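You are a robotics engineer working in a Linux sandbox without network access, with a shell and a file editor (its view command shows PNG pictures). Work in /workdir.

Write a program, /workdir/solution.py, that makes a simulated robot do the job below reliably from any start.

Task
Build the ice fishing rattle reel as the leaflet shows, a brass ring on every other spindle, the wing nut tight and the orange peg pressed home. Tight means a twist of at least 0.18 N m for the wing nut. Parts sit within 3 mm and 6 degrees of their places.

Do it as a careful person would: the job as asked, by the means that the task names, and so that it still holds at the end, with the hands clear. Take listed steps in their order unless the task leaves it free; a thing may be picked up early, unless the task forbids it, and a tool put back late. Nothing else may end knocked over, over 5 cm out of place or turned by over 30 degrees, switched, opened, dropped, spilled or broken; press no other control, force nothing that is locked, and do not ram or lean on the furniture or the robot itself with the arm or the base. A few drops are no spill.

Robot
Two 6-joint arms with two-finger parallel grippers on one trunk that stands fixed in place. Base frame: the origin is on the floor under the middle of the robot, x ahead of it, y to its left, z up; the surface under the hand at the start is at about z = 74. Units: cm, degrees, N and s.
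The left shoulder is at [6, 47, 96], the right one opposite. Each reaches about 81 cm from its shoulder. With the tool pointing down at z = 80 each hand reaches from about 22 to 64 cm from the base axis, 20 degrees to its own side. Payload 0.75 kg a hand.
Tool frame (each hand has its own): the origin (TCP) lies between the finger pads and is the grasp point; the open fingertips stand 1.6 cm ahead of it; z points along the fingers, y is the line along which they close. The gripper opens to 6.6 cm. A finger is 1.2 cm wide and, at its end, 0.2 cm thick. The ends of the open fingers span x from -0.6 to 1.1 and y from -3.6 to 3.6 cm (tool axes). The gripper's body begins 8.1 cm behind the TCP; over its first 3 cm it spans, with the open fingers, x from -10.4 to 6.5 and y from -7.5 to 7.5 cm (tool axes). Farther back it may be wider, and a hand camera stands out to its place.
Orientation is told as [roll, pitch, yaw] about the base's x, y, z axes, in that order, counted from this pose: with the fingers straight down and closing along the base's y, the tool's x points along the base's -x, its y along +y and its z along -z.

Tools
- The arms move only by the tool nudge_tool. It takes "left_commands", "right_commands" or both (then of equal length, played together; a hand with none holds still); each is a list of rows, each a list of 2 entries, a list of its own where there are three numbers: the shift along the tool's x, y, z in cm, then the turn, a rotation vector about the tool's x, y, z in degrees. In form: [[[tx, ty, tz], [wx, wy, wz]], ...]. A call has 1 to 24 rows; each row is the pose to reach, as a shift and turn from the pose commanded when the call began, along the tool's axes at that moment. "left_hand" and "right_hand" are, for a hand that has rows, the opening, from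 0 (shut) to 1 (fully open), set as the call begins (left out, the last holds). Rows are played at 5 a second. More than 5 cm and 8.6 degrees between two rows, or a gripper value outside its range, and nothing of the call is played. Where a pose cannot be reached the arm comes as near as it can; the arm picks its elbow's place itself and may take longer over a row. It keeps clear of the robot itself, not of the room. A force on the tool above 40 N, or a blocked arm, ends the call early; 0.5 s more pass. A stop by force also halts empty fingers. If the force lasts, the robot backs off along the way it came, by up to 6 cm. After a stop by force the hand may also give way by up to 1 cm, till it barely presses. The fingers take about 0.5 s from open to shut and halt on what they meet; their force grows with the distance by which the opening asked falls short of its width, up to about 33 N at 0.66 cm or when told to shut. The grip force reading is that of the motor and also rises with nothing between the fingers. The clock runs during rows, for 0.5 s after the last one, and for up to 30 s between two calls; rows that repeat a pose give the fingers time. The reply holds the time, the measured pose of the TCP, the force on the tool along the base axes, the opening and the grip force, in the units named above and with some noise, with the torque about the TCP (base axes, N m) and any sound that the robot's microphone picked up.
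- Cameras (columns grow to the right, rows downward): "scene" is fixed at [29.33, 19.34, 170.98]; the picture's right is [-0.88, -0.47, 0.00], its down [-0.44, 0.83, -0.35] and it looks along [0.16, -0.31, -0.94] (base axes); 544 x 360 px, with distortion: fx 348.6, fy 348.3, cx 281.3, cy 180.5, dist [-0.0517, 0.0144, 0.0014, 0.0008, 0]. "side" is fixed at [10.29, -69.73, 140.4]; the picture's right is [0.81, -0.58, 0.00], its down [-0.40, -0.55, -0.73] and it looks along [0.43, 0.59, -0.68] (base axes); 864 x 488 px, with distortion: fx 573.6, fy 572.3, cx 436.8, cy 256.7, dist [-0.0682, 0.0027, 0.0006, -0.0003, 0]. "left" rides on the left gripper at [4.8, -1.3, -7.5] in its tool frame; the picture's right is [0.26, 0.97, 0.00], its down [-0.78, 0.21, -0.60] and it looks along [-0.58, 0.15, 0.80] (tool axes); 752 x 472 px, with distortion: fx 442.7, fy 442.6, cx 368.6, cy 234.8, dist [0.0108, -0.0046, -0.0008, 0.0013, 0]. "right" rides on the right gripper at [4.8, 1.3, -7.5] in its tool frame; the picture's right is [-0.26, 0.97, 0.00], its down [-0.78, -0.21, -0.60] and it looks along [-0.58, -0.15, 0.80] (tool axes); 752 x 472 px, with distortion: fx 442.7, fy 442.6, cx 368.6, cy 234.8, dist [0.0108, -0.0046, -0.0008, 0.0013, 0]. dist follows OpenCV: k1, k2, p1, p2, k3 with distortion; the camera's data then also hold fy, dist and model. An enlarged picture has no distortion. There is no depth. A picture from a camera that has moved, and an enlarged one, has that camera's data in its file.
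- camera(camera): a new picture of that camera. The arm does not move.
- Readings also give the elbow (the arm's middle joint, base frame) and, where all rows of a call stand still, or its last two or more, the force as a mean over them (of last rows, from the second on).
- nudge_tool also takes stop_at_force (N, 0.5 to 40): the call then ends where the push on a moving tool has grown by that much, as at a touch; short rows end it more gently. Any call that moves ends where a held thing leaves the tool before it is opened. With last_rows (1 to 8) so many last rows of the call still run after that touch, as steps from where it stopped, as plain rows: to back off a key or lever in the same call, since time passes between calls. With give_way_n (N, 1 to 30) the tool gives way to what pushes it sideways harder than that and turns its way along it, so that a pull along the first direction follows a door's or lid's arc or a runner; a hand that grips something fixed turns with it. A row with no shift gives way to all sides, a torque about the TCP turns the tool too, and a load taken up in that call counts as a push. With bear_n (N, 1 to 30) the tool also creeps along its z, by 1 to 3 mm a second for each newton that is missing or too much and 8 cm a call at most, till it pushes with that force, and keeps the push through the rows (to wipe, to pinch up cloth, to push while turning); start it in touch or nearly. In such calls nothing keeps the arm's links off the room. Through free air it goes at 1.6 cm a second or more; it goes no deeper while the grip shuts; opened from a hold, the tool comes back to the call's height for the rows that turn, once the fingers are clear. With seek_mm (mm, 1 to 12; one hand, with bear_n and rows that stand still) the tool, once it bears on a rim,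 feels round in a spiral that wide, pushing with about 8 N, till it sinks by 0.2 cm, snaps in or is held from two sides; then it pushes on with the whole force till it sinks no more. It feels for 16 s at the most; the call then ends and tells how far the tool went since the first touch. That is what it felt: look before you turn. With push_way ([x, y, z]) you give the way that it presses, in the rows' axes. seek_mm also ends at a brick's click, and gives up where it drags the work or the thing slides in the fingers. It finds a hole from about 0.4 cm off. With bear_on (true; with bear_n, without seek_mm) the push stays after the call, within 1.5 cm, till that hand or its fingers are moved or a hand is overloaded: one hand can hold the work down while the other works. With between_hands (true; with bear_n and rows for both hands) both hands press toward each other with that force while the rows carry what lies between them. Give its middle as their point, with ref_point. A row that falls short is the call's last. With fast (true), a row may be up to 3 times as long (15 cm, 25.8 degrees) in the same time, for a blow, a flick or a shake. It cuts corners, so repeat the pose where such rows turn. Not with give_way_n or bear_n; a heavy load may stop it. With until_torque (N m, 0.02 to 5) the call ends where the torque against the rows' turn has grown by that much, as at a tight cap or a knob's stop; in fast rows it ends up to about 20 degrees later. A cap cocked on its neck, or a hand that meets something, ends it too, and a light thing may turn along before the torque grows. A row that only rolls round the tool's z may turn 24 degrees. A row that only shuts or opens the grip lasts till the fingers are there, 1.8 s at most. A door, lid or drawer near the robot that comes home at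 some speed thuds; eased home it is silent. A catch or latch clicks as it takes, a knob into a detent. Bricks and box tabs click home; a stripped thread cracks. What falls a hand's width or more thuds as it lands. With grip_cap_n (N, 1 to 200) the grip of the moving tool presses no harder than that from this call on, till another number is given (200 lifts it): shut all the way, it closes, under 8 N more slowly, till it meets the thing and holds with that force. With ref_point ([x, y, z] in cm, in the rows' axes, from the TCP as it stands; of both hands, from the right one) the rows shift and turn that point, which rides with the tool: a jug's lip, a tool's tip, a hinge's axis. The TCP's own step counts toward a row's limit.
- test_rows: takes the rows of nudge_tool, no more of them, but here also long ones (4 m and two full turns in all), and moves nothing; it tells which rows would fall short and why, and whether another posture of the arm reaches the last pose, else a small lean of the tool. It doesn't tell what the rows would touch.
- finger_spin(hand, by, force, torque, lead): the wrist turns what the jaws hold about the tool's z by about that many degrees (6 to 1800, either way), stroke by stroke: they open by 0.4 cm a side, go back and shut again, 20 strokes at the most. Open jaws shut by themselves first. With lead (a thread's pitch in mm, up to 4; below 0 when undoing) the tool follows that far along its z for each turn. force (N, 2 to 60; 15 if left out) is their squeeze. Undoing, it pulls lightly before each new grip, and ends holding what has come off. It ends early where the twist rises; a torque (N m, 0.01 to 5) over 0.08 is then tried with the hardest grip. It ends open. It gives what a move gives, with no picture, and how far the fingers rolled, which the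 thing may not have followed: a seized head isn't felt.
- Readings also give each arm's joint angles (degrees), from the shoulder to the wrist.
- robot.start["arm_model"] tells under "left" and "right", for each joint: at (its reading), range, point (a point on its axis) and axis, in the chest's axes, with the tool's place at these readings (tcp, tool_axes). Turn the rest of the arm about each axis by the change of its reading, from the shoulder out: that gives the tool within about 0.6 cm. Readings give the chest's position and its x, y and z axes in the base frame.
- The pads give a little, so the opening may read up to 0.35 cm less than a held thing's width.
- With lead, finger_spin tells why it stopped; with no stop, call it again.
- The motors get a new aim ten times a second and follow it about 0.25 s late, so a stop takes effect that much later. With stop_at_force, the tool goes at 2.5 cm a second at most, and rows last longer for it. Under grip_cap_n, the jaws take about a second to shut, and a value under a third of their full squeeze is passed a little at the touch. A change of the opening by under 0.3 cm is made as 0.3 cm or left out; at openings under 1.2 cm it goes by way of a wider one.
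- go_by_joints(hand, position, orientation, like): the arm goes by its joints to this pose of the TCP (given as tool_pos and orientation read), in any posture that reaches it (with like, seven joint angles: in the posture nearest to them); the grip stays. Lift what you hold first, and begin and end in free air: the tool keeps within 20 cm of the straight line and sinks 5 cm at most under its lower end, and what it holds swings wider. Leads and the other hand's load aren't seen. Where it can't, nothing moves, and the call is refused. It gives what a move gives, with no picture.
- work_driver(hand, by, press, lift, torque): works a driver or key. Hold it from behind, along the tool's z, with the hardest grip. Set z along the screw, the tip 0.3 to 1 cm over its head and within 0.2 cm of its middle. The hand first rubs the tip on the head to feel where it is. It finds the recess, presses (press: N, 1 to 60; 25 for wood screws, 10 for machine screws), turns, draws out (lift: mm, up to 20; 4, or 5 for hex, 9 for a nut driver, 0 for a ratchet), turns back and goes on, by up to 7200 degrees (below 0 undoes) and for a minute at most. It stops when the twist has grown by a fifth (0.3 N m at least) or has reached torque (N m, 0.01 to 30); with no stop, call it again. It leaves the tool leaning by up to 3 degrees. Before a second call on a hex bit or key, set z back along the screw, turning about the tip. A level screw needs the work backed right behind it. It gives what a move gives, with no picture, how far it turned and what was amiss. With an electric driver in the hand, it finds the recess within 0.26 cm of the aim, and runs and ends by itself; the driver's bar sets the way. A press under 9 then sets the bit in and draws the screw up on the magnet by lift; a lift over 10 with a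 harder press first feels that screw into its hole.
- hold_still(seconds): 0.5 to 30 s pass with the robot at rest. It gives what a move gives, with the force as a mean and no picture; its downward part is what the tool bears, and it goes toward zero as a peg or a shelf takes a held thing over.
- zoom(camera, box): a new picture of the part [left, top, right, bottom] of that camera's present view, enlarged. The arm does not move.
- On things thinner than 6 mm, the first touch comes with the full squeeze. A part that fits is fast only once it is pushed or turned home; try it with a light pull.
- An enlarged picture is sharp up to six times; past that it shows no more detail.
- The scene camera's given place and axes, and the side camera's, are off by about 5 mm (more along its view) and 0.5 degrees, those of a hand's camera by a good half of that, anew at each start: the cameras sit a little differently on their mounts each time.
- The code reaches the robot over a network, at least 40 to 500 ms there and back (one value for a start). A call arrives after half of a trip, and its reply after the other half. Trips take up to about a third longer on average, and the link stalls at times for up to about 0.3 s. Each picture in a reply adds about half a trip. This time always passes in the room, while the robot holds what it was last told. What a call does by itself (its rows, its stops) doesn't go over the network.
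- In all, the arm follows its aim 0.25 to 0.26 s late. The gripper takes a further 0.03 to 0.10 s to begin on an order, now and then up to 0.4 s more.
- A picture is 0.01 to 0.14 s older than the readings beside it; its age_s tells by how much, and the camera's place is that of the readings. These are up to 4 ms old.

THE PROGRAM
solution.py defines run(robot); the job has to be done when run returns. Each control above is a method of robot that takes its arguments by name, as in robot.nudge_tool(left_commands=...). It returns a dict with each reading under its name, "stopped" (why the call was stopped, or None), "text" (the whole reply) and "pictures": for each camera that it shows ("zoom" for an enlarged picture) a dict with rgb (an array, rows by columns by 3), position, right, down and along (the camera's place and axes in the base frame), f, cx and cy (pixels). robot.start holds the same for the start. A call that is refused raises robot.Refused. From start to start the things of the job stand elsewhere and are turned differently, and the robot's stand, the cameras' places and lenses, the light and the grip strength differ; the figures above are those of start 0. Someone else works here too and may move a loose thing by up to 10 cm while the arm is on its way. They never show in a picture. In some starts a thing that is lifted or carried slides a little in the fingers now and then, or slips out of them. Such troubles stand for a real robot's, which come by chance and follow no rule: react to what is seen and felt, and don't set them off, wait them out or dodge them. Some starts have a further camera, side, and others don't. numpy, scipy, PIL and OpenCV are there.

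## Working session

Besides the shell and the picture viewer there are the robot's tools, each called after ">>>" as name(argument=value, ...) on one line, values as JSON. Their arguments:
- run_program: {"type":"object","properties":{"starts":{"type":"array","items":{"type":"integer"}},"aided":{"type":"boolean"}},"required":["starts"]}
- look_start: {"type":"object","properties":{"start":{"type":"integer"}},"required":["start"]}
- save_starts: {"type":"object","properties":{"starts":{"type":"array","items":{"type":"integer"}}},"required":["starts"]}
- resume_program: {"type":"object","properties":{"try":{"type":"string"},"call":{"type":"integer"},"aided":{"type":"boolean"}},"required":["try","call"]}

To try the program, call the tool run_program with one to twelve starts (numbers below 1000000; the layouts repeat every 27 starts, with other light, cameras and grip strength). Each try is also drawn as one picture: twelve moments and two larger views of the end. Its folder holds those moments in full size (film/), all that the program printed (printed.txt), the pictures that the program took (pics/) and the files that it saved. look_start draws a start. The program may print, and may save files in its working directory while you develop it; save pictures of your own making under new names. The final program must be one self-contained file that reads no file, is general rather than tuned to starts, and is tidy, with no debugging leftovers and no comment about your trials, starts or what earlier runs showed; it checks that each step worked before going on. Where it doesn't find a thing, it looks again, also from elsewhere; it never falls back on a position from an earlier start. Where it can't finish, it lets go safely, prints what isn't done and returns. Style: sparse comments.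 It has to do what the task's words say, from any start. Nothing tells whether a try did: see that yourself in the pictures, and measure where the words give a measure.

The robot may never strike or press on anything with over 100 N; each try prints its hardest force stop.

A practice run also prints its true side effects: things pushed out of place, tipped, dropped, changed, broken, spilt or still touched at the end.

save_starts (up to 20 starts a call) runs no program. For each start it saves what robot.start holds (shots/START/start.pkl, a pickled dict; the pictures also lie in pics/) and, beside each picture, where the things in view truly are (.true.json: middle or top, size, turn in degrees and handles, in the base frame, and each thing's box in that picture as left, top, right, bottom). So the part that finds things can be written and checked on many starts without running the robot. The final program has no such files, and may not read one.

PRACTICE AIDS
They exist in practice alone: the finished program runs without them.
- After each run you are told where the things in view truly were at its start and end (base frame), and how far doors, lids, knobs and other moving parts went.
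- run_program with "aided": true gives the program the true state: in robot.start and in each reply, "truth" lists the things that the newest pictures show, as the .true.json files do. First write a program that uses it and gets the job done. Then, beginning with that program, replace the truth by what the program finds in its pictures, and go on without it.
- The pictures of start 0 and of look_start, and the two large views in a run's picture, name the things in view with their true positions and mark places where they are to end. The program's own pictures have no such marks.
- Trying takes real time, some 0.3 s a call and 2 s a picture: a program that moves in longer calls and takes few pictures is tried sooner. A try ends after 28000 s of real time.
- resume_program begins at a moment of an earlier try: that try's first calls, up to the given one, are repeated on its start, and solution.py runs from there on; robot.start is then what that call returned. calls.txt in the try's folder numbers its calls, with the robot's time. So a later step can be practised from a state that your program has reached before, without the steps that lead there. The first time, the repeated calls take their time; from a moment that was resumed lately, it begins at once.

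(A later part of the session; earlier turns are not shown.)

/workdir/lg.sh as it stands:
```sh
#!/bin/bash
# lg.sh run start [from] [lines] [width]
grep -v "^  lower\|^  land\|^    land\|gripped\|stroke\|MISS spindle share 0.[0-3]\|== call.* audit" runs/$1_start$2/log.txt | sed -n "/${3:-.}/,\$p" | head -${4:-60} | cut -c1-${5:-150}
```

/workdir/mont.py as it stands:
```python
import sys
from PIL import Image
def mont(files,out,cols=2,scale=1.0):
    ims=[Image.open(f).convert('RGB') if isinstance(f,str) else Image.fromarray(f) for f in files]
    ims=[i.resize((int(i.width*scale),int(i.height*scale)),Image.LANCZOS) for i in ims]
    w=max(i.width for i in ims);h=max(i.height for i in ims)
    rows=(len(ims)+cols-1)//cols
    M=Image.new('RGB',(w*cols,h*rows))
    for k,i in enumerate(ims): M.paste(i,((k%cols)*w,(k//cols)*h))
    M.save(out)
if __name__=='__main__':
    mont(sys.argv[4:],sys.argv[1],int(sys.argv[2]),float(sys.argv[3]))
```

>>> run_program(starts=[389,390,391,392,393,394,395,396,397,398,399,406])

```text
start 389: the program ran to its end; ended at 1512 s after 512 calls; force stops 0; side effects: rr hub on the floor; picture: runs/076_start389/film.png
truly, at the start (base frame, cm): reel arm middle [43.0, 24.1, 80.5], turned -90.0 degrees; nylon spacer middle [30.7, 15.2, 74.6], turned 79.0 degrees; reel disc middle [40.4, 55.7, 75.2], turned 3.0 degrees; reel disc middle [57.2, 28.9, 75.2], turned -175.0 degrees; hub sleeve middle [32.6, 28.5, 75.6], turned 65.0 degrees; cage spindle middle [52.5, 5.2, 78.5], turned -126.0 degrees; cage spindle middle [56.1, 2.6, 78.5], turned -126.0 degrees; cage spindle middle [50.1, 2.0, 78.5], turned -126.0 degrees; cage spindle middle [53.7, -0.6, 78.5], turned -126.0 degrees; cage spindle middle [47.8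, -1.2, 78.5], turned -126.0 degrees; cage spindle middle [51.3, -3.8, 78.5], turned -126.0 degrees; rattle ring middle [53.5, 14.9, 74.6], turned -39.0 degrees; rattle ring middle [37.6, -2.1, 74.6], turned -91.0 degrees; rattle ring middle [31.0, -14.9, 74.6], turned -50.0 degrees; drag washer middle [25.8, 6.3, 76.2], turned -74.0 degrees; steel collar middle [27.0, 2.0, 76.2], turned -74.0 degrees
truly, at the end (base frame, cm): reel arm middle [40.4, 3.8, 80.5], turned -105.0 degrees; nylon spacer middle [41.9, 9.5, 76.6], turned 137.0 degrees; reel disc middle [40.4, 55.7, 75.2], turned 3.0 degrees; reel disc middle [41.9, 9.5, 78.4], turned 159.0 degrees; hub sleeve middle [4.4, 85.3, 1.3], turned -15.0 degrees; cage spindle middle [49.0, 42.3, 74.7], turned -40.0 degrees; cage spindle middle [29.9, -14.3, 74.7], turned -90.0 degrees; cage spindle middle [44.6, -23.1, 74.7], turned 32.0 degrees; cage spindle middle [37.8, 11.0, 80.5], turned -121.0 degrees; cage spindle middle [48.3, -35.3, 74.7], turned 16.0 degrees; cage spindle middle [41.2, 13.9, 80.5], turned -155.0 degrees; rattle ring middle [45.4, 12.2, 78.8], turned -96.0 degrees; rattle ring middle [40.7, 5.4, 78.8], turned -59.0 degrees; rattle ring middle [38.1, 13.1, 78.8], turned -20.0 degrees; drag washer middle [25.8, 6.3, 76.2], turned -74.0 degrees; steel collar middle [27.0, 2.0, 76.2], turned -74.0 degrees
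the fallen spindle cannot be reached; looking again
the fallen spindle cannot be reached; looking again
the fallen spindle cannot be reached; looking again
the fallen spindle cannot be reached; looking again
the fallen spindle cannot be reached; looking again
the fallen spindle cannot be reached; looking again
the fallen spindle cannot be reached; looking again
Stopped: too many attempts have failed. Not done: spindle (5 to fit), disc (1 to fit), washer (1 to fit), collar (1 to fit), wing nut (1 to fit), peg   t 1512 calls 512 pics 94

start 390: the program ran to its end; ended at 978 s after 423 calls; force stops 0; side effects: none; picture: runs/076_start390/film.png
truly, at the start (base frame, cm): reel arm middle [36.5, -1.0, 80.5], turned 90.0 degrees; nylon spacer middle [37.7, -19.8, 74.6], turned 123.0 degrees; reel disc middle [28.3, 24.0, 75.2], turned -160.0 degrees; reel disc middle [48.4, 25.1, 75.2], turned 155.0 degrees; hub sleeve middle [48.9, 13.1, 75.6], turned -166.0 degrees; cage spindle middle [46.4, -23.7, 78.5], turned -63.0 degrees; cage spindle middle [50.3, -21.7, 78.5], turned -63.0 degrees; cage spindle middle [48.2, -27.2, 78.5], turned -63.0 degrees; cage spindle middle [52.1, -25.2, 78.5], turned -63.0 degrees; cage spindle middle [50.1, -30.8, 78.5], turned -63.0 degrees; cage spindle middle [54.0, -28.8, 78.5], turned -63.0 degrees; rattle ring middle [50.5, -9.0, 74.6], turned -62.0 degrees; rattle ring middle [28.9, -34.7, 74.6], turned -108.0 degrees; rattle ring middle [47.7, -47.3, 74.6], turned 151.0 degrees; drag washer middle [26.9, -15.2, 76.2], turned -97.0 degrees; steel collar middle [26.3, -19.7, 76.2], turned -97.0 degrees
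truly, at the end (base frame, cm): reel arm middle [36.8, -3.0, 80.5], turned 103.0 degrees; nylon spacer middle [38.2, -8.8, 76.6], turned -167.0 degrees; reel disc middle [38.1, -8.8, 78.4], turned -94.0 degrees; reel disc middle [38.1, -8.8, 84.0], turned 85.0 degrees; hub sleeve middle [38.1, -8.7, 81.2], turned -156.0 degrees; cage spindle middle [42.1, -6.9, 80.5], turned -61.0 degrees; cage spindle middle [34.5, -6.3, 80.5], turned -83.0 degrees; cage spindle middle [38.5, -4.4, 80.5], turned -5.0 degrees; cage spindle middle [37.8, -13.2, 80.5], turned -50.0 degrees; cage spindle middle [41.7, -11.3, 80.5], turned 8.0 degrees; cage spindle middle [34.1, -10.7, 80.5], turned -37.0 degrees; rattle ring middle [38.4, -4.5, 78.8], turned 144.0 degrees; rattle ring middle [41.6, -11.3, 78.8], turned -158.0 degrees; rattle ring middle [34.1, -10.7, 78.8], turned 178.0 degrees; drag washer middle [38.1, -8.8, 85.3], turned -139.0 degrees; steel collar middle [38.1, -8.8, 85.8], turned -169.0 degrees
The rattle reel is built.  t 978 calls 423 pics 77

start 391: the program ran to its end; ended at 992 s after 470 calls; force stops 0; side effects: none; picture: runs/076_start391/film.png
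truly, at the start (base frame, cm): reel arm middle [35.1, -11.7, 80.5], turned -168.0 degrees; nylon spacer middle [38.6, 0.5, 74.6], turned -3.0 degrees; reel disc middle [40.4, 11.1, 75.2], turned 94.0 degrees; reel disc middle [53.1, 31.5, 75.2], turned 80.0 degrees; hub sleeve middle [38.2, 27.4, 75.6], turned -106.0 degrees; cage spindle middle [43.8, -32.0, 78.5], turned -58.0 degrees; cage spindle middle [47.5, -29.7, 78.5], turned -58.0 degrees; cage spindle middle [45.9, -35.4, 78.5], turned -58.0 degrees; cage spindle middle [49.6, -33.1, 78.5], turned -58.0 degrees; cage spindle middle [48.1, -38.8, 78.5], turned -58.0 degrees; cage spindle middle [51.8, -36.4, 78.5], turned -58.0 degrees; rattle ring middle [54.3, 2.2, 74.6], turned 120.0 degrees; rattle ring middle [61.6, -32.1, 74.6], turned 25.0 degrees; rattle ring middle [61.1, -10.7, 74.6], turned 157.0 degrees; drag washer middle [35.8, -23.7, 76.2], turned -98.0 degrees; steel collar middle [35.2, -28.2, 76.2], turned -98.0 degrees
truly, at the end (base frame, cm): reel arm middle [35.1, -12.7, 80.5], turned -126.0 degrees; nylon spacer middle [38.6, -8.0, 76.6], turned 34.0 degrees; reel disc middle [38.6, -8.0, 78.4], turned 36.0 degrees; reel disc middle [38.6, -8.0, 84.0], turned -24.0 degrees; hub sleeve middle [38.6, -7.9, 81.2], turned 156.0 degrees; cage spindle middle [42.1, -5.4, 80.5], turned -41.0 degrees; cage spindle middle [34.6, -6.1, 80.5], turned -57.0 degrees; cage spindle middle [38.2, -3.6, 80.5], turned -20.0 degrees; cage spindle middle [39.0, -12.3, 80.5], turned -25.0 degrees; cage spindle middle [42.6, -9.7, 80.5], turned -68.0 degrees; cage spindle middle [35.0, -10.5, 80.5], turned -26.0 degrees; rattle ring middle [38.1, -3.5, 78.8], turned 112.0 degrees; rattle ring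 middle [35.1, -10.5, 78.8], turned 47.0 degrees; rattle ring middle [42.6, -9.6, 78.8], turned -88.0 degrees; drag washer middle [38.6, -7.9, 85.4], turned -128.0 degrees; steel collar middle [38.6, -7.9, 85.8], turned -176.0 degrees
the fingers did not close on the spacer; looking again
a spindle has left its place; looking again
The rattle reel is built.  t 992 calls 470 pics 87

start 392: the program ran to its end; ended at 1055 s after 454 calls; force stops 0; side effects: none; picture: runs/076_start392/film.png
truly, at the start (base frame, cm): reel arm middle [50.3, 0.1, 80.5], turned 97.0 degrees; nylon spacer middle [32.6, 3.2, 74.6], turned -14.0 degrees; reel disc middle [30.6, 35.5, 75.2], turned 16.0 degrees; reel disc middle [51.9, 39.6, 75.2], turned 113.0 degrees; hub sleeve middle [27.1, 22.7, 75.6], turned 20.0 degrees; cage spindle middle [45.1, -17.9, 78.5], turned -91.0 degrees; cage spindle middle [49.5, -17.9, 78.5], turned -91.0 degrees; cage spindle middle [45.0, -21.9, 78.5], turned -91.0 degrees; cage spindle middle [49.4, -21.9, 78.5], turned -91.0 degrees; cage spindle middle [45.0, -25.9, 78.5], turned -91.0 degrees; cage spindle middle [49.4, -25.9, 78.5], turned -91.0 degrees; rattle ring middle [58.1, -16.5, 74.6], turned -55.0 degrees; rattle ring middle [29.2, -29.7, 74.6], turned -53.0 degrees; rattle ring middle [28.1, -8.4, 74.6], turned 58.0 degrees; drag washer middle [23.9, -14.5, 76.2], turned -69.0 degrees; steel collar middle [25.6, -18.7, 76.2], turned -69.0 degrees
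truly, at the end (base frame, cm): reel arm middle [42.7, -6.7, 80.5], turned -18.0 degrees; nylon spacer middle [37.1, -4.9, 76.6], turned -1.0 degrees; reel disc middle [37.1, -4.9, 78.4], turned -122.0 degrees; reel disc middle [37.1, -4.9, 84.0], turned -2.0 degrees; hub sleeve middle [37.1, -5.0, 81.2], turned 77.0 degrees; cage spindle middle [39.1, -8.8, 80.5], turned -46.0 degrees; cage spindle middle [34.7, -8.7, 80.5], turned -77.0 degrees; cage spindle middle [41.4, -5.1, 80.5], turned -124.0 degrees; cage spindle middle [32.6, -4.8, 80.5], turned -79.0 degrees; cage spindle middle [39.4, -1.1, 80.5], turned -64.0 degrees; cage spindle middle [34.9, -1.1, 80.5], turned -48.0 degrees; rattle ring middle [34.9, -1.2, 78.8], turned -117.0 degrees; rattle ring middle [34.7, -8.6, 78.8], turned -96.0 degrees; rattle ring middle [41.3, -5.1, 78.8], turned 87.0 degrees; drag washer middle [37.1, -4.9, 85.4], turned -80.0 degrees; steel collar middle [37.1, -4.9, 85.8], turned -141.0 degrees
The rattle reel is built.  t 1055 calls 454 pics 81

start 393: the program ran to its end; ended at 971 s after 471 calls; force stops 0; side effects: none; picture: runs/076_start393/film.png
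truly, at the start (base frame, cm): reel arm middle [47.9, -2.7, 80.5], turned -144.0 degrees; nylon spacer middle [65.6, 18.6, 74.6], turned 145.0 degrees; reel disc middle [32.9, 26.2, 75.2], turned 59.0 degrees; reel disc middle [52.5, 34.9, 75.2], turned -163.0 degrees; hub sleeve middle [55.4, 14.4, 75.6], turned 102.0 degrees; cage spindle middle [54.3, -18.2, 78.5], turned -107.0 degrees; cage spindle middle [58.5, -19.5, 78.5], turned -107.0 degrees; cage spindle middle [53.2, -22.1, 78.5], turned -107.0 degrees; cage spindle middle [57.4, -23.4, 78.5], turned -107.0 degrees; cage spindle middle [52.0, -25.9, 78.5], turned -107.0 degrees; cage spindle middle [56.2, -27.2, 78.5], turned -107.0 degrees; rattle ring middle [42.5, -28.4, 74.6], turned -132.0 degrees; rattle ring middle [31.5, -3.9, 74.6], turned 160.0 degrees; rattle ring middle [45.2, -21.6, 74.6], turned -116.0 degrees; drag washer middle [31.7, -22.1, 76.2], turned -91.0 degrees; steel collar middle [31.6, -26.6, 76.2], turned -91.0 degrees
truly, at the end (base frame, cm): reel arm middle [35.1, -11.8, 80.5], turned -147.0 degrees; nylon spacer middle [40.0, -8.6, 76.6], turned 108.0 degrees; reel disc middle [40.0, -8.6, 78.4], turned 122.0 degrees; reel disc middle [40.0, -8.7, 84.0], turned -118.0 degrees; hub sleeve middle [40.0, -8.6, 81.2], turned 104.0 degrees; cage spindle middle [42.3, -12.4, 80.5], turned -71.0 degrees; cage spindle middle [37.9, -12.5, 80.5], turned -88.0 degrees; cage spindle middle [44.4, -8.5, 80.5], turned -153.0 degrees; cage spindle middle [35.6, -8.8, 80.5], turned -89.0 degrees; cage spindle middle [42.1, -4.8, 80.5], turned -74.0 degrees; cage spindle middle [37.7, -4.9, 80.5], turned -150.0 degrees; rattle ring middle [38.0, -12.5, 78.8], turned -115.0 degrees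; rattle ring middle [44.5, -8.6, 78.8], turned -92.0 degrees; rattle ring middle [37.7, -5.0, 78.8], turned -70.0 degrees; drag washer middle [40.0, -8.7, 85.4], turned 165.0 degrees; steel collar middle [40.0, -8.7, 85.8], turned -138.0 degrees
the reel arm is not where it was; looking again
the disc slipped out of the fingers; looking again
the wing nut slipped out of the fingers; looking again
The rattle reel is built.  t 971 calls 471 pics 83

start 394: the program ran to its end; ended at 941 s after 434 calls; force stops 0; side effects: none; picture: runs/076_start394/film.png
truly, at the start (base frame, cm): reel arm middle [46.9, -5.9, 80.5], turned 93.0 degrees; nylon spacer middle [26.7, 14.8, 74.6], turned -154.0 degrees; reel disc middle [41.7, 20.9, 75.2], turned -7.0 degrees; reel disc middle [59.6, 15.2, 75.2], turned 94.0 degrees; hub sleeve middle [26.0, 3.6, 75.6], turned -144.0 degrees; cage spindle middle [41.9, -23.4, 78.5], turned -68.0 degrees; cage spindle middle [45.9, -21.7, 78.5], turned -68.0 degrees; cage spindle middle [43.3, -27.1, 78.5], turned -68.0 degrees; cage spindle middle [47.4, -25.5, 78.5], turned -68.0 degrees; cage spindle middle [44.8, -30.8, 78.5], turned -68.0 degrees; cage spindle middle [48.9, -29.2, 78.5], turned -68.0 degrees; rattle ring middle [63.0, 3.9, 74.6], turned 72.0 degrees; rattle ring middle [61.0, -18.3, 74.6], turned -69.0 degrees; rattle ring middle [58.1, -12.0, 74.6], turned 49.0 degrees; drag washer middle [33.3, -18.3, 76.2], turned -103.0 degrees; steel collar middle [32.3, -22.7, 76.2], turned -103.0 degrees
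truly, at the end (base frame, cm): reel arm middle [42.4, -5.3, 80.5], turned 99.0 degrees; nylon spacer middle [43.3, -11.1, 76.6], turned -39.0 degrees; reel disc middle [43.3, -11.0, 84.0], turned 22.0 degrees; reel disc middle [43.3, -11.0, 78.4], turned 82.0 degrees; hub sleeve middle [43.3, -11.0, 81.2], turned 117.0 degrees; cage spindle middle [46.7, -13.7, 80.5], turned -6.0 degrees; cage spindle middle [39.2, -12.7, 80.5], turned -60.0 degrees; cage spindle middle [43.9, -6.6, 80.5], turned 13.0 degrees; cage spindle middle [42.6, -15.4, 80.5], turned -32.0 degrees; cage spindle middle [47.4, -9.4, 80.5], turned -60.0 degrees; cage spindle middle [39.8, -8.3, 80.5], turned -80.0 degrees; rattle ring middle [39.9, -8.2, 78.8], turned 80.0 degrees; rattle ring middle [47.2, -9.4, 78.8], turned -78.0 degrees; rattle ring middle [42.7, -15.3, 78.8], turned 41.0 degrees; drag washer middle [43.3, -11.0, 85.4], turned -171.0 degrees; steel collar middle [43.3, -11.0, 85.8], turned -144.0 degrees
The rattle reel is built.  t 941 calls 434 pics 79

start 395: the program ran to its end; ended at 1038 s after 466 calls; force stops 0; side effects: none; picture: runs/076_start395/film.png
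truly, at the start (base frame, cm): reel arm middle [51.3, -0.8, 80.5], turned -9.0 degrees; nylon spacer middle [36.1, 10.4, 74.6], turned 26.0 degrees; reel disc middle [32.6, 27.1, 75.2], turned 81.0 degrees; reel disc middle [58.2, 26.8, 75.2], turned 133.0 degrees; hub sleeve middle [59.2, 9.3, 75.6], turned -178.0 degrees; cage spindle middle [54.1, -19.2, 78.5], turned -67.0 degrees; cage spindle middle [58.1, -17.4, 78.5], turned -67.0 degrees; cage spindle middle [55.7, -22.8, 78.5], turned -67.0 degrees; cage spindle middle [59.7, -21.1, 78.5], turned -67.0 degrees; cage spindle middle [57.2, -26.5, 78.5], turned -67.0 degrees; cage spindle middle [61.3, -24.8, 78.5], turned -67.0 degrees; rattle ring middle [31.6, 0.7, 74.6], turned 149.0 degrees; rattle ring middle [35.3, -10.0, 74.6], turned -176.0 degrees; rattle ring middle [44.8, -16.4, 74.6], turned 81.0 degrees; drag washer middle [31.6, -16.5, 76.2], turned -99.0 degrees; steel collar middle [30.9, -20.9, 76.2], turned -99.0 degrees
truly, at the end (base frame, cm): reel arm middle [33.8, -0.2, 80.5], turned -14.0 degrees; nylon spacer middle [28.1, 1.3, 76.6], turned -33.0 degrees; reel disc middle [28.1, 1.3, 78.4], turned 0.0 degrees; reel disc middle [28.1, 1.3, 84.0], turned 119.0 degrees; hub sleeve middle [28.1, 1.3, 81.2], turned 141.0 degrees; cage spindle middle [32.5, 1.2, 80.5], turned 59.0 degrees; cage spindle middle [25.8, -2.5, 80.5], turned -13.0 degrees; cage spindle middle [25.9, 5.1, 80.5], turned 32.0 degrees; cage spindle middle [30.2, -2.5, 80.5], turned -28.0 degrees; cage spindle middle [30.3, 5.1, 80.5], turned -10.0 degrees; cage spindle middle [23.7, 1.3, 80.5], turned 13.0 degrees; rattle ring middle [23.7, 1.4, 78.8], turned -23.0 degrees; rattle ring middle [30.2, 5.1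, 78.8], turned -176.0 degrees; rattle ring middle [30.2, -2.4, 78.8], turned 170.0 degrees; drag washer middle [28.1, 1.3, 85.4], turned -135.0 degrees; steel collar middle [28.1, 1.3, 85.8], turned -148.0 degrees
the ring slipped out of the fingers; looking again
The rattle reel is built.  t 1038 calls 466 pics 83

start 396: the program ran to its end; ended at 1082 s after 448 calls; force stops 0; side effects: none; picture: runs/076_start396/film.png
truly, at the start (base frame, cm): reel arm middle [47.1, 8.0, 80.5], turned 96.0 degrees; nylon spacer middle [36.8, 25.3, 74.6], turned -8.0 degrees; reel disc middle [35.6, 39.6, 75.2], turned -58.0 degrees; reel disc middle [55.5, 43.5, 75.2], turned 95.0 degrees; hub sleeve middle [51.4, 28.0, 75.6], turned -126.0 degrees; cage spindle middle [55.3, -12.8, 78.5], turned -89.0 degrees; cage spindle middle [59.7, -12.8, 78.5], turned -89.0 degrees; cage spindle middle [55.3, -16.8, 78.5], turned -89.0 degrees; cage spindle middle [59.7, -16.8, 78.5], turned -89.0 degrees; cage spindle middle [55.4, -20.8, 78.5], turned -89.0 degrees; cage spindle middle [59.8, -20.8, 78.5], turned -89.0 degrees; rattle ring middle [31.6, 19.0, 74.6], turned -178.0 degrees; rattle ring middle [36.3, 15.6, 74.6], turned 169.0 degrees; rattle ring middle [49.1, -31.7, 74.6], turned -19.0 degrees; drag washer middle [29.6, -5.9, 76.2], turned -67.0 degrees; steel collar middle [31.4, -10.0, 76.2], turned -67.0 degrees
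truly, at the end (base frame, cm): reel arm middle [35.2, 2.9, 80.5], turned -26.0 degrees; nylon spacer middle [29.9, 5.5, 76.6], turned 131.0 degrees; reel disc middle [30.0, 5.5, 78.4], turned -85.0 degrees; reel disc middle [30.0, 5.5, 84.0], turned 35.0 degrees; hub sleeve middle [30.0, 5.5, 81.2], turned -165.0 degrees; cage spindle middle [26.0, 7.4, 80.5], turned -57.0 degrees; cage spindle middle [26.4, 3.0, 80.5], turned -21.0 degrees; cage spindle middle [29.6, 9.9, 80.5], turned -25.0 degrees; cage spindle middle [30.4, 1.1, 80.5], turned -72.0 degrees; cage spindle middle [33.6, 8.0, 80.5], turned -85.0 degrees; cage spindle middle [34.0, 3.7, 80.5], turned -20.0 degrees; rattle ring middle [34.0, 3.8, 78.8], turned 171.0 degrees; rattle ring middle [29.6, 10.0, 78.8], turned 161.0 degrees; rattle ring middle [26.5, 3.1, 78.8], turned 14.0 degrees; drag washer middle [30.0, 5.5, 85.4], turned -105.0 degrees; steel collar middle [30.0, 5.5, 85.8], turned -111.0 degrees
the spacer is not where it was; looking again
The rattle reel is built.  t 1082 calls 448 pics 83

start 397: the program ran to its end; ended at 1080 s after 474 calls; force stops 0; side effects: none; picture: runs/076_start397/film.png
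truly, at the start (base frame, cm): reel arm middle [45.5, -1.2, 80.5], turned -176.0 degrees; nylon spacer middle [31.7, 15.0, 74.6], turned 122.0 degrees; reel disc middle [34.7, 27.8, 75.2], turned -89.0 degrees; reel disc middle [52.3, 16.7, 75.2], turned -145.0 degrees; hub sleeve middle [22.5, 4.7, 75.6], turned 76.0 degrees; cage spindle middle [45.0, -25.5, 78.5], turned -112.0 degrees; cage spindle middle [49.1, -27.1, 78.5], turned -112.0 degrees; cage spindle middle [43.6, -29.2, 78.5], turned -112.0 degrees; cage spindle middle [47.6, -30.8, 78.5], turned -112.0 degrees; cage spindle middle [42.1, -32.9, 78.5], turned -112.0 degrees; cage spindle middle [46.2, -34.5, 78.5], turned -112.0 degrees; rattle ring middle [23.2, -6.1, 74.6], turned 149.0 degrees; rattle ring middle [45.3, -17.3, 74.6], turned -91.0 degrees; rattle ring middle [61.4, -23.0, 74.6], turned 30.0 degrees; drag washer middle [26.7, -11.4, 76.2], turned -96.0 degrees; steel collar middle [26.2, -15.9, 76.2], turned -96.0 degrees
truly, at the end (base frame, cm): reel arm middle [35.8, 2.1, 80.5], turned -126.0 degrees; nylon spacer middle [39.2, 6.8, 76.6], turned 147.0 degrees; reel disc middle [39.2, 6.8, 84.0], turned -95.0 degrees; reel disc middle [39.2, 6.8, 78.4], turned -155.0 degrees; hub sleeve middle [39.2, 6.8, 81.2], turned -80.0 degrees; cage spindle middle [42.8, 4.2, 80.5], turned -10.0 degrees; cage spindle middle [38.8, 2.4, 80.5], turned -50.0 degrees; cage spindle middle [43.2, 8.6, 80.5], turned 25.0 degrees; cage spindle middle [35.2, 4.9, 80.5], turned -37.0 degrees; cage spindle middle [39.6, 11.1, 80.5], turned 6.0 degrees; cage spindle middle [35.6, 9.3, 80.5], turned -39.0 degrees; rattle ring middle [43.3, 8.6, 78.8], turned 175.0 degrees; rattle ring middle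 [35.7, 9.2, 78.8], turned -35.0 degrees; rattle ring middle [38.8, 2.4, 78.8], turned 69.0 degrees; drag washer middle [39.2, 6.8, 85.4], turned 9.0 degrees; steel collar middle [39.2, 6.8, 85.8], turned 23.0 degrees
the sleeve is not where it was; looking again
The rattle reel is built.  t 1080 calls 474 pics 87

start 398: the program ran to its end; ended at 1209 s after 502 calls; force stops 0; side effects: none; picture: runs/076_start398/film.png
truly, at the start (base frame, cm): reel arm middle [43.0, 9.1, 80.5], turned -90.0 degrees; nylon spacer middle [30.4, 5.2, 74.6], turned -35.0 degrees; reel disc middle [35.8, 32.1, 75.2], turned -139.0 degrees; reel disc middle [57.4, 33.6, 75.2], turned -11.0 degrees; hub sleeve middle [25.3, 7.6, 75.6], turned -44.0 degrees; cage spindle middle [46.2, -11.6, 78.5], turned -84.0 degrees; cage spindle middle [50.5, -11.2, 78.5], turned -84.0 degrees; cage spindle middle [46.5, -15.6, 78.5], turned -84.0 degrees; cage spindle middle [50.9, -15.2, 78.5], turned -84.0 degrees; cage spindle middle [46.9, -19.6, 78.5], turned -84.0 degrees; cage spindle middle [51.3, -19.1, 78.5], turned -84.0 degrees; rattle ring middle [25.5, 2.4, 74.6], turned -94.0 degrees; rattle ring middle [58.9, -22.1, 74.6], turned 155.0 degrees; rattle ring middle [48.5, -29.9, 74.6], turned 172.0 degrees; drag washer middle [35.8, -9.3, 76.2], turned -99.0 degrees; steel collar middle [35.1, -13.7, 76.2], turned -99.0 degrees
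truly, at the end (base frame, cm): reel arm middle [40.2, 6.4, 80.5], turned 29.0 degrees; nylon spacer middle [35.1, 3.6, 76.6], turned -103.0 degrees; reel disc middle [35.2, 3.6, 78.4], turned 146.0 degrees; reel disc middle [35.2, 3.6, 84.0], turned -95.0 degrees; hub sleeve middle [35.1, 3.5, 81.2], turned -112.0 degrees; cage spindle middle [31.5, 6.1, 80.5], turned -88.0 degrees; cage spindle middle [34.8, -0.8, 80.5], turned -63.0 degrees; cage spindle middle [35.5, 8.0, 80.5], turned -63.0 degrees; cage spindle middle [31.2, 1.7, 80.5], turned -62.0 degrees; cage spindle middle [39.2, 5.5, 80.5], turned -123.0 degrees; cage spindle middle [38.8, 1.2, 80.5], turned -25.0 degrees; rattle ring middle [35.6, 7.9, 78.8], turned -5.0 degrees; rattle ring middle [38.8, 1.3, 78.8], turned -119.0 degrees; rattle ring middle [31.2, 1.8, 78.8], turned 166.0 degrees; drag washer middle [35.2, 3.6, 85.4], turned -92.0 degrees; wing nut middle [35.1, 3.6, 87.1], turned 127.0 degrees
the reel arm is not where it was; looking again
   t 757.0 heard: thud stopped in row 7 (left hand): the held thing left the tool; the commanded pose is now the measured one
the disc slipped out of the fingers; looking again
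The rattle reel is built.  t 1209 calls 502 pics 89

start 399: the program ran to its end; ended at 1049 s after 444 calls; force stops 0; side effects: none; picture: runs/076_start399/film.png
truly, at the start (base frame, cm): reel arm middle [41.2, 2.9, 80.5], turned -174.0 degrees; nylon spacer middle [28.7, -13.1, 74.6], turned -30.0 degrees; reel disc middle [38.9, 17.8, 75.2], turned -89.0 degrees; reel disc middle [53.7, 23.1, 75.2], turned 99.0 degrees; hub sleeve middle [25.0, 3.2, 75.6], turned -147.0 degrees; cage spindle middle [42.1, -19.7, 78.5], turned -99.0 degrees; cage spindle middle [46.4, -20.4, 78.5], turned -99.0 degrees; cage spindle middle [41.5, -23.6, 78.5], turned -99.0 degrees; cage spindle middle [45.8, -24.3, 78.5], turned -99.0 degrees; cage spindle middle [40.8, -27.6, 78.5], turned -99.0 degrees; cage spindle middle [45.2, -28.3, 78.5], turned -99.0 degrees; rattle ring middle [28.2, -17.9, 74.6], turned -6.0 degrees; rattle ring middle [44.3, -12.8, 74.6], turned -154.0 degrees; rattle ring middle [25.6, -45.4, 74.6], turned -120.0 degrees; drag washer middle [23.1, -22.6, 76.2], turned -91.0 degrees; steel collar middle [23.0, -27.1, 76.2], turned -91.0 degrees
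truly, at the end (base frame, cm): reel arm middle [35.1, -9.4, 80.5], turned -94.0 degrees; nylon spacer middle [35.5, -3.5, 76.6], turned -79.0 degrees; reel disc middle [35.5, -3.5, 78.4], turned -141.0 degrees; reel disc middle [35.5, -3.5, 84.0], turned 99.0 degrees; hub sleeve middle [35.5, -3.5, 81.2], turned -48.0 degrees; cage spindle middle [31.4, -1.9, 80.5], turned -111.0 degrees; cage spindle middle [32.1, -6.3, 80.5], turned -65.0 degrees; cage spindle middle [34.8, 0.8, 80.5], turned -39.0 degrees; cage spindle middle [36.3, -7.8, 80.5], turned -84.0 degrees; cage spindle middle [38.9, -0.7, 80.5], turned -91.0 degrees; cage spindle middle [39.6, -5.0, 80.5], turned -18.0 degrees; rattle ring middle [39.5, -5.0, 78.8], turned -26.0 degrees; rattle ring middle [34.7, 0.8, 78.8], turned -144.0 degrees; rattle ring middle [32.1, -6.3, 78.8], turned 147.0 degrees; drag washer middle [35.5, -3.5, 85.4], turned 145.0 degrees; steel collar middle [35.5, -3.5, 85.8], turned 145.0 degrees
the fingers did not close on the wing nut; looking again
The rattle reel is built.  t 1049 calls 444 pics 77

start 406: the program ran to its end; ended at 1018 s after 422 calls; force stops 0; side effects: none; picture: runs/076_start406/film.png
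truly, at the start (base frame, cm): reel arm middle [37.4, 7.7, 80.5], turned -89.0 degrees; nylon spacer middle [51.0, 4.9, 74.6], turned -113.0 degrees; reel disc middle [31.4, 37.6, 75.2], turned -91.0 degrees; reel disc middle [58.1, 31.9, 75.2], turned -109.0 degrees; hub sleeve middle [25.1, 25.3, 75.6], turned -19.0 degrees; cage spindle middle [33.7, -10.5, 78.5], turned -83.0 degrees; cage spindle middle [38.1, -10.0, 78.5], turned -83.0 degrees; cage spindle middle [34.2, -14.5, 78.5], turned -83.0 degrees; cage spindle middle [38.6, -13.9, 78.5], turned -83.0 degrees; cage spindle middle [34.7, -18.5, 78.5], turned -83.0 degrees; cage spindle middle [39.1, -17.9, 78.5], turned -83.0 degrees; rattle ring middle [50.8, -31.6, 74.6], turned -158.0 degrees; rattle ring middle [24.4, 13.5, 74.6], turned -116.0 degrees; rattle ring middle [54.8, -4.5, 74.6], turned 34.0 degrees; drag washer middle [26.3, -10.7, 76.2], turned -91.0 degrees; steel collar middle [26.3, -15.2, 76.2], turned -91.0 degrees
truly, at the end (base frame, cm): reel arm middle [35.5, 3.7, 80.5], turned -15.0 degrees; nylon spacer middle [29.9, 5.2, 76.6], turned 170.0 degrees; reel disc middle [29.9, 5.2, 78.4], turned -65.0 degrees; reel disc middle [29.9, 5.2, 84.0], turned 174.0 degrees; hub sleeve middle [29.8, 5.2, 81.2], turned 52.0 degrees; cage spindle middle [25.5, 5.7, 80.5], turned -128.0 degrees; cage spindle middle [27.3, 1.6, 80.5], turned -82.0 degrees; cage spindle middle [28.1, 9.2, 80.5], turned -108.0 degrees; cage spindle middle [31.7, 1.2, 80.5], turned -49.0 degrees; cage spindle middle [32.4, 8.8, 80.5], turned 1.0 degrees; cage spindle middle [34.2, 4.8, 80.5], turned 14.0 degrees; rattle ring middle [32.4, 8.8, 78.8], turned -80.0 degrees; rattle ring middle [25.5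, 5.7, 78.8], turned -164.0 degrees; rattle ring middle [31.7, 1.3, 78.8], turned 72.0 degrees; drag washer middle [29.9, 5.3, 85.4], turned -167.0 degrees; steel collar middle [29.9, 5.2, 85.8], turned -154.0 degrees
The rattle reel is built.  t 1018 calls 422 pics 79
```

```bash
cd /workdir; ./lg.sh 076 389 . 400 150 | grep -v "doubt\|    turn\|enter\|STOCK lost: \[\] located \[\]" | head -110
```

```text
== call 4 t 9 pic 2 survey
== call 13 t 9 pic 2 calibrate
== call 24 t 61 pic 6 settle_reel
SITE [41.73  9.  ] -106 from [43.07 29.72] -91 cost 9.3 tried 32
SHIFT ring (37,-2) r tilt 10 w 2.3+1.4 hc 0.0 drop 0 cost 0.3 to [ 43.73 -24.  ] standing
  reel lifted: lean 1.5 True
  reel in hand: lift 4.0 lean 2.2 [41.09  9.35 77.33] -106
  reel in hand: lift 4.0 lean 2.2 [41.09  9.35 77.33] -106
== call 52 t 148 pic 12 mount spacer
MOUNT spacer (31,15) l tilt 20 w 2.2+1.4 hc 0.0 drop 3 cost 1.7
  seated spacer [-0.01 -0.01 -0.  ] 0.4
== call 70 t 188 pic 15 mount disc
MOUNT disc (58,28) l tilt 20 w 3.0+1.4 hc 0.0 drop 1.2 cost 0.5
  seated disc [0.01 0.01 0.02] 0.1
== call 88 t 226 pic 19 mount sleeve
MOUNT sleeve (33,28) l tilt 0 w 2.6+1.4 hc 0.1 drop 0.1 cost 0.2
  seated sleeve [-0.01 -0.01 -0.04] 0.3
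== call 103 t 254 pic 22 mount spindle
MOUNT spindle (48,-2) l tilt 28 w 1.4+1.4 hc 0.1 drop 0 cost 0.4
  seated spindle [ 0.03  0.   -0.03] 0.3
== call 117 t 283 pic 25 mount spindle
MOUNT spindle (51,-4) l tilt 35 w 1.4+1.4 hc 0.2 drop 0 cost 1.3
  seated spindle [ 0.03  0.01 -0.06] 0.5
== call 130 t 311 pic 28 mount spindle
MOUNT spindle (50,1) r tilt 40 w 1.4+1.4 hc 0.4 drop 0 cost 1.0
  seated spindle [ 0.    0.01 -0.02] 0.1
== call 149 t 353 pic 32 mount spindle
MOUNT spindle (54,-1) r tilt 35 w 1.4+1.4 hc 0.2 drop 0 cost 0.3
  seated spindle [0.   0.02 0.03] 0.3
== call 164 t 379 pic 35 mount spindle
MOUNT spindle (53,5) r tilt 40 w 1.4+1.4 hc 0.4 drop 0 cost 1.0
  seated spindle [ 0.01 -0.01  0.03] 0.0
== call 180 t 412 pic 39 mount spindle
MOUNT spindle (56,2) r tilt 40 w 1.4+1.4 hc 0.4 drop 0 cost 1.1
  seated spindle [-0.    0.01  0.  ] 0.2
== call 197 t 444 pic 42 mount ring
MOUNT ring (54,14) l tilt 20 w 2.3+1.4 hc 0.0 drop 1 cost 1.7
  [44] seen spindle share 0.87 odd 16.5 [-0.12  0.13  0.02] [-0.9   0.38  0.76]
  seated ring [0.05 0.02 0.06] 0.5
== call 213 t 484 pic 45 mount ring
MOUNT ring (31,-15) l tilt 28 w 2.3+1.4 hc 0.1 drop 1 cost 2.3
    feel [ 0.14  1.03 -0.01]
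  [48] MISS ring share 0.63 odd 16.6
  [48] MISS ring share 0.61 odd 19.2
  [49] MISS disc share 0.46 (0.72 7/39) odd 0.3
  [49] MISS disc share 0.39 (0.72 3/33) odd 1.0
  seated ring [-0.01  0.01  0.04] 0.2
== call 234 t 531 pic 49 mount ring
MOUNT ring (44,-24) r tilt 20 w 2.3+1.4 hc 0.0 drop 1 cost 1.5
  [51] MISS disc share 0.42 odd 4.9
  [51] MISS disc share 0.33 (0.41 4/59) odd 17.9
  [52] MISS spindle share 0.44 odd 0.8
  [52] MISS spindle share 0.42 odd 1.0
  [53] MISS disc share 0.46 (0.71 15/68) odd 0.9
  [53] MISS disc share 0.46 (0.68 14/66) odd 4.8
  seated ring [-0.    0.   -0.15] 0.0
  [54] MISS ring share 0.34 odd 10.8
  [54] MISS ring share 0.24 odd 8.5
  [54] MISS ring share 0.25 odd 1.0
  [54] MISS ring share 0.21 odd 1.8
  audit [('spindle', np.int64(1)), ('spindle', np.int64(1)), ('spindle', np.int64(1)), ('spindle', np.int64(1)), ('spindle', np.int64(1)), ('spindle',
  [55] MISS ring share 0.00 odd 0.0
  [55] MISS ring share 0.30 odd 13.4
  [55] MISS ring share 0.58 odd 3.7
  [55] seen ring share 0.59 odd 5.5 [0.12 0.01 0.21] [-0.28  0.38 -1.15]
  audit [('spindle', np.int64(2)), ('spindle', np.int64(2)), ('spindle', np.int64(2)), ('spindle', np.int64(2)), ('spindle', np.int64(2)), ('spindle',
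  [56] MISS ring share 0.20 odd 0.5
  [56] MISS ring share 0.19 odd 0.5
  [56] MISS ring share 0.26 odd 17.5
  [56] MISS ring share 0.24 odd 15.0
  audit [('spindle', np.int64(3)), ('spindle', np.int64(3)), ('spindle', np.int64(3)), ('spindle', np.int64(3)), ('spindle', np.int64(3)), ('spindle',
  [57] MISS ring share 0.35 odd 16.4
  [57] MISS ring share 0.28 odd 5.1
  [57] MISS ring share 0.20 odd 1.1
  [57] MISS ring share 0.19 odd 1.2
  audit [('spindle', np.int64(4)), ('spindle', np.int64(4)), ('spindle', np.int64(4)), ('spindle', np.int64(4)), ('spindle', np.int64(4)), ('spindle',
a spindle has left its place; looking again
== call 263 t 613 pic 57 survey
STOCK lost: ['spindle'] located []
  [58] MISS spindle share 0.41 odd 2.2
  [58] MISS spindle share 0.42 odd 2.5
  [58] MISS spindle share 0.41 odd 7.0
  [58] MISS spindle share 0.42 odd 1.8
  [58] MISS spindle share 0.44 odd 2.0
  [58] MISS ring share 0.26 odd 0.8
  [58] MISS ring share 0.24 odd 0.0
  [58] MISS ring share 0.39 odd 3.6
  [58] MISS ring share 0.30 odd 0.8
  [58] MISS ring share 0.29 odd 2.0
  [58] MISS ring share 0.34 odd 0.3
  [59] MISS spindle share 0.50 odd 4.8
  [59] MISS spindle share 0.50 odd 5.4
  [59] MISS spindle share 0.54 odd 9.8
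  [59] MISS spindle share 0.54 odd 11.1
  [59] MISS spindle share 0.41 odd 1.2
  [59] MISS spindle share 0.40 odd 1.4
  [59] MISS spindle share 0.48 odd 1.5
  [59] MISS spindle share 0.50 odd 1.6
  [59] MISS ring share 0.30 odd 0.4
  [59] MISS ring share 0.36 odd 0.7
  [59] MISS ring share 0.34 odd 3.9
  [59] MISS ring share 0.33 odd 2.4
  [59] MISS ring share 0.46 odd 15.7
  [59] MISS ring share 0.25 odd 0.4
  [60] MISS disc share 0.62 (0.69 47/118) odd 0.5
  [60] seen disc share 0.62 (0.74 22/58) odd 6.3 [ 0.02  0.   -0.  ] [-0.01 -0.02 -0.06]
  [60] MISS spindle share 0.52 odd 1.1
  [60] seen spindle share 0.52 odd 1.2 [ 0.02 -0.01  0.02] [ 3.11 -0.53 -0.14]
  [60] MISS spindle share 0.41 odd 10.4
  [60] MISS spindle share 0.45 odd 5.0
```

View /workdir/runs/076_start389/film.png

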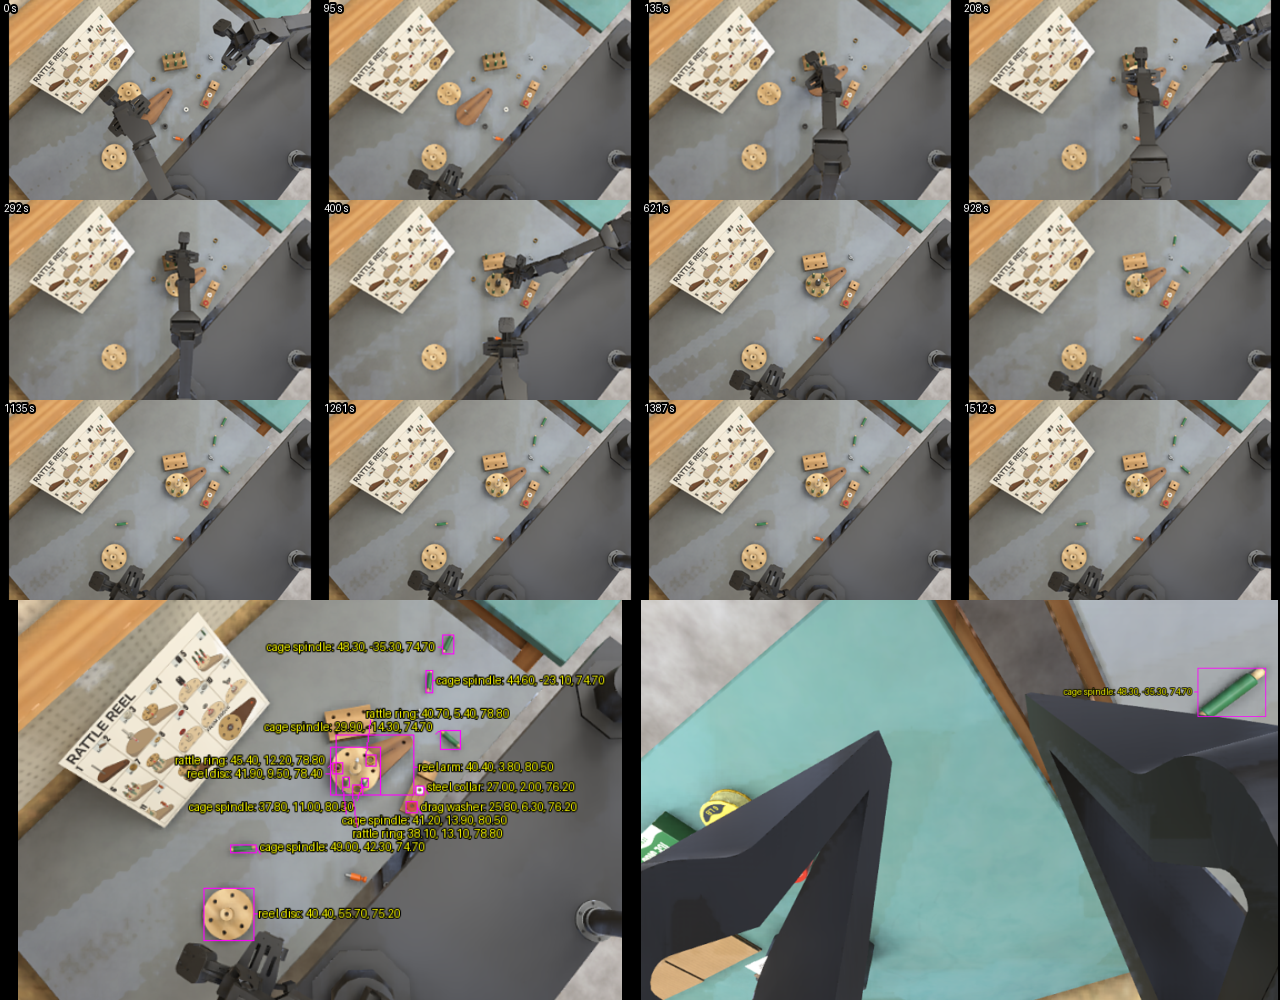

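```bash
cd /workdir/runs/076_start389; sed -n '/call 213/,/call 263/p' log.txt | grep -v "MISS ring\|audit" | cut -c1-120 | head -50; python /workdir/mont.py /workdir/v/a.jpg 3 .6 see047.jpg see048.jpg see049.jpg see051.jpg see053.jpg see054.jpg; ls odd* read* 2>/dev/null | head; sed -n '150,175p' /workdir/dev.py
```

```text
== call 213 t 484 pic 45 mount ring
MOUNT ring (31,-15) l tilt 28 w 2.3+1.4 hc 0.1 drop 1 cost 2.3
  land [ 0.13  0.08 -0.02]
  gripped ring 2.18 [-0.13 -0.08  0.02]
  [47] MISS spindle share 0.25 odd 2.1
  [47] MISS spindle share 0.19 odd 2.5
  doubt ring 0.084 [True, np.False_]
  lower 5.10 [-0.02 -0.21  0.32]
  lower 6.30 [-0.08 -0.05  0.02]
  lower 5.10 [ 0.01 -0.04  0.33]
  lower 3.75 [ 0.72 -0.54  1.51]
  enter ring 0 1.51
    feel [ 0.14  1.03 -0.01]
  lower 3.75 [ 0.04 -0.01  0.02]
  lower 2.40 [-0.07  0.07 -0.07]
  lower 1.00 [-0.04  0.02 -0.21]
  [48] MISS spindle share 0.17 odd 15.9
  [48] MISS spindle share 0.12 odd 1.5
  [49] MISS disc share 0.46 (0.72 7/39) odd 0.3
  [49] MISS disc share 0.39 (0.72 3/33) odd 1.0
  [49] MISS spindle share 0.00 odd 0.0
  [49] MISS spindle share 0.33 odd 5.0
  seated ring [-0.01  0.01  0.04] 0.2
== call 234 t 531 pic 49 mount ring
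MOUNT ring (44,-24) r tilt 20 w 2.3+1.4 hc 0.0 drop 1 cost 1.5
  land [-0.01 -0.05 -0.06]
  gripped ring 2.14 [-0.01  0.05  0.06]
  [51] MISS disc share 0.42 odd 4.9
  [51] MISS disc share 0.33 (0.41 4/59) odd 17.9
  [51] MISS spindle share 0.00 odd 0.0
  [51] MISS spindle share 0.00 odd 0.0
  doubt ring 0.911 [np.False_, False]
  [52] MISS spindle share 0.44 odd 0.8
  [52] MISS spindle share 0.42 odd 1.0
  doubt far 0.189
  lower 5.10 [ 0.04  0.02 -0.05]
  lower 3.75 [-0.08 -0.21 -0.15]
  enter ring 0 -0.15
  lower 2.40 [ 0.01 -0.05  0.04]
  lower 1.00 [-0.01 -0.05  0.13]
  [53] MISS disc share 0.46 (0.71 15/68) odd 0.9
  [53] MISS disc share 0.46 (0.68 14/66) odd 4.8
  [53] MISS spindle share 0.26 odd 6.0
  [53] MISS spindle share 0.25 odd 7.7
  seated ring [-0.    0.   -0.15] 0.0
  [54] MISS spindle share 0.36 odd 6.2
  [54] MISS spindle share 0.32 odd 8.8
  [54] MISS spindle share 0.30 odd 10.3
  [54] MISS spindle share 0.30 odd 14.8
  [54] MISS spindle share 0.30 odd 3.3
    LOG['odd'] = False
    out = plain_read(self, picture, camera, things)
    if data and (LOG['odd'] or LOG['save'] > 1): open(f'pre{picture.n:03d}.pkl', 'wb').write(data)
    return out
Bench.read = read_and_keep
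```

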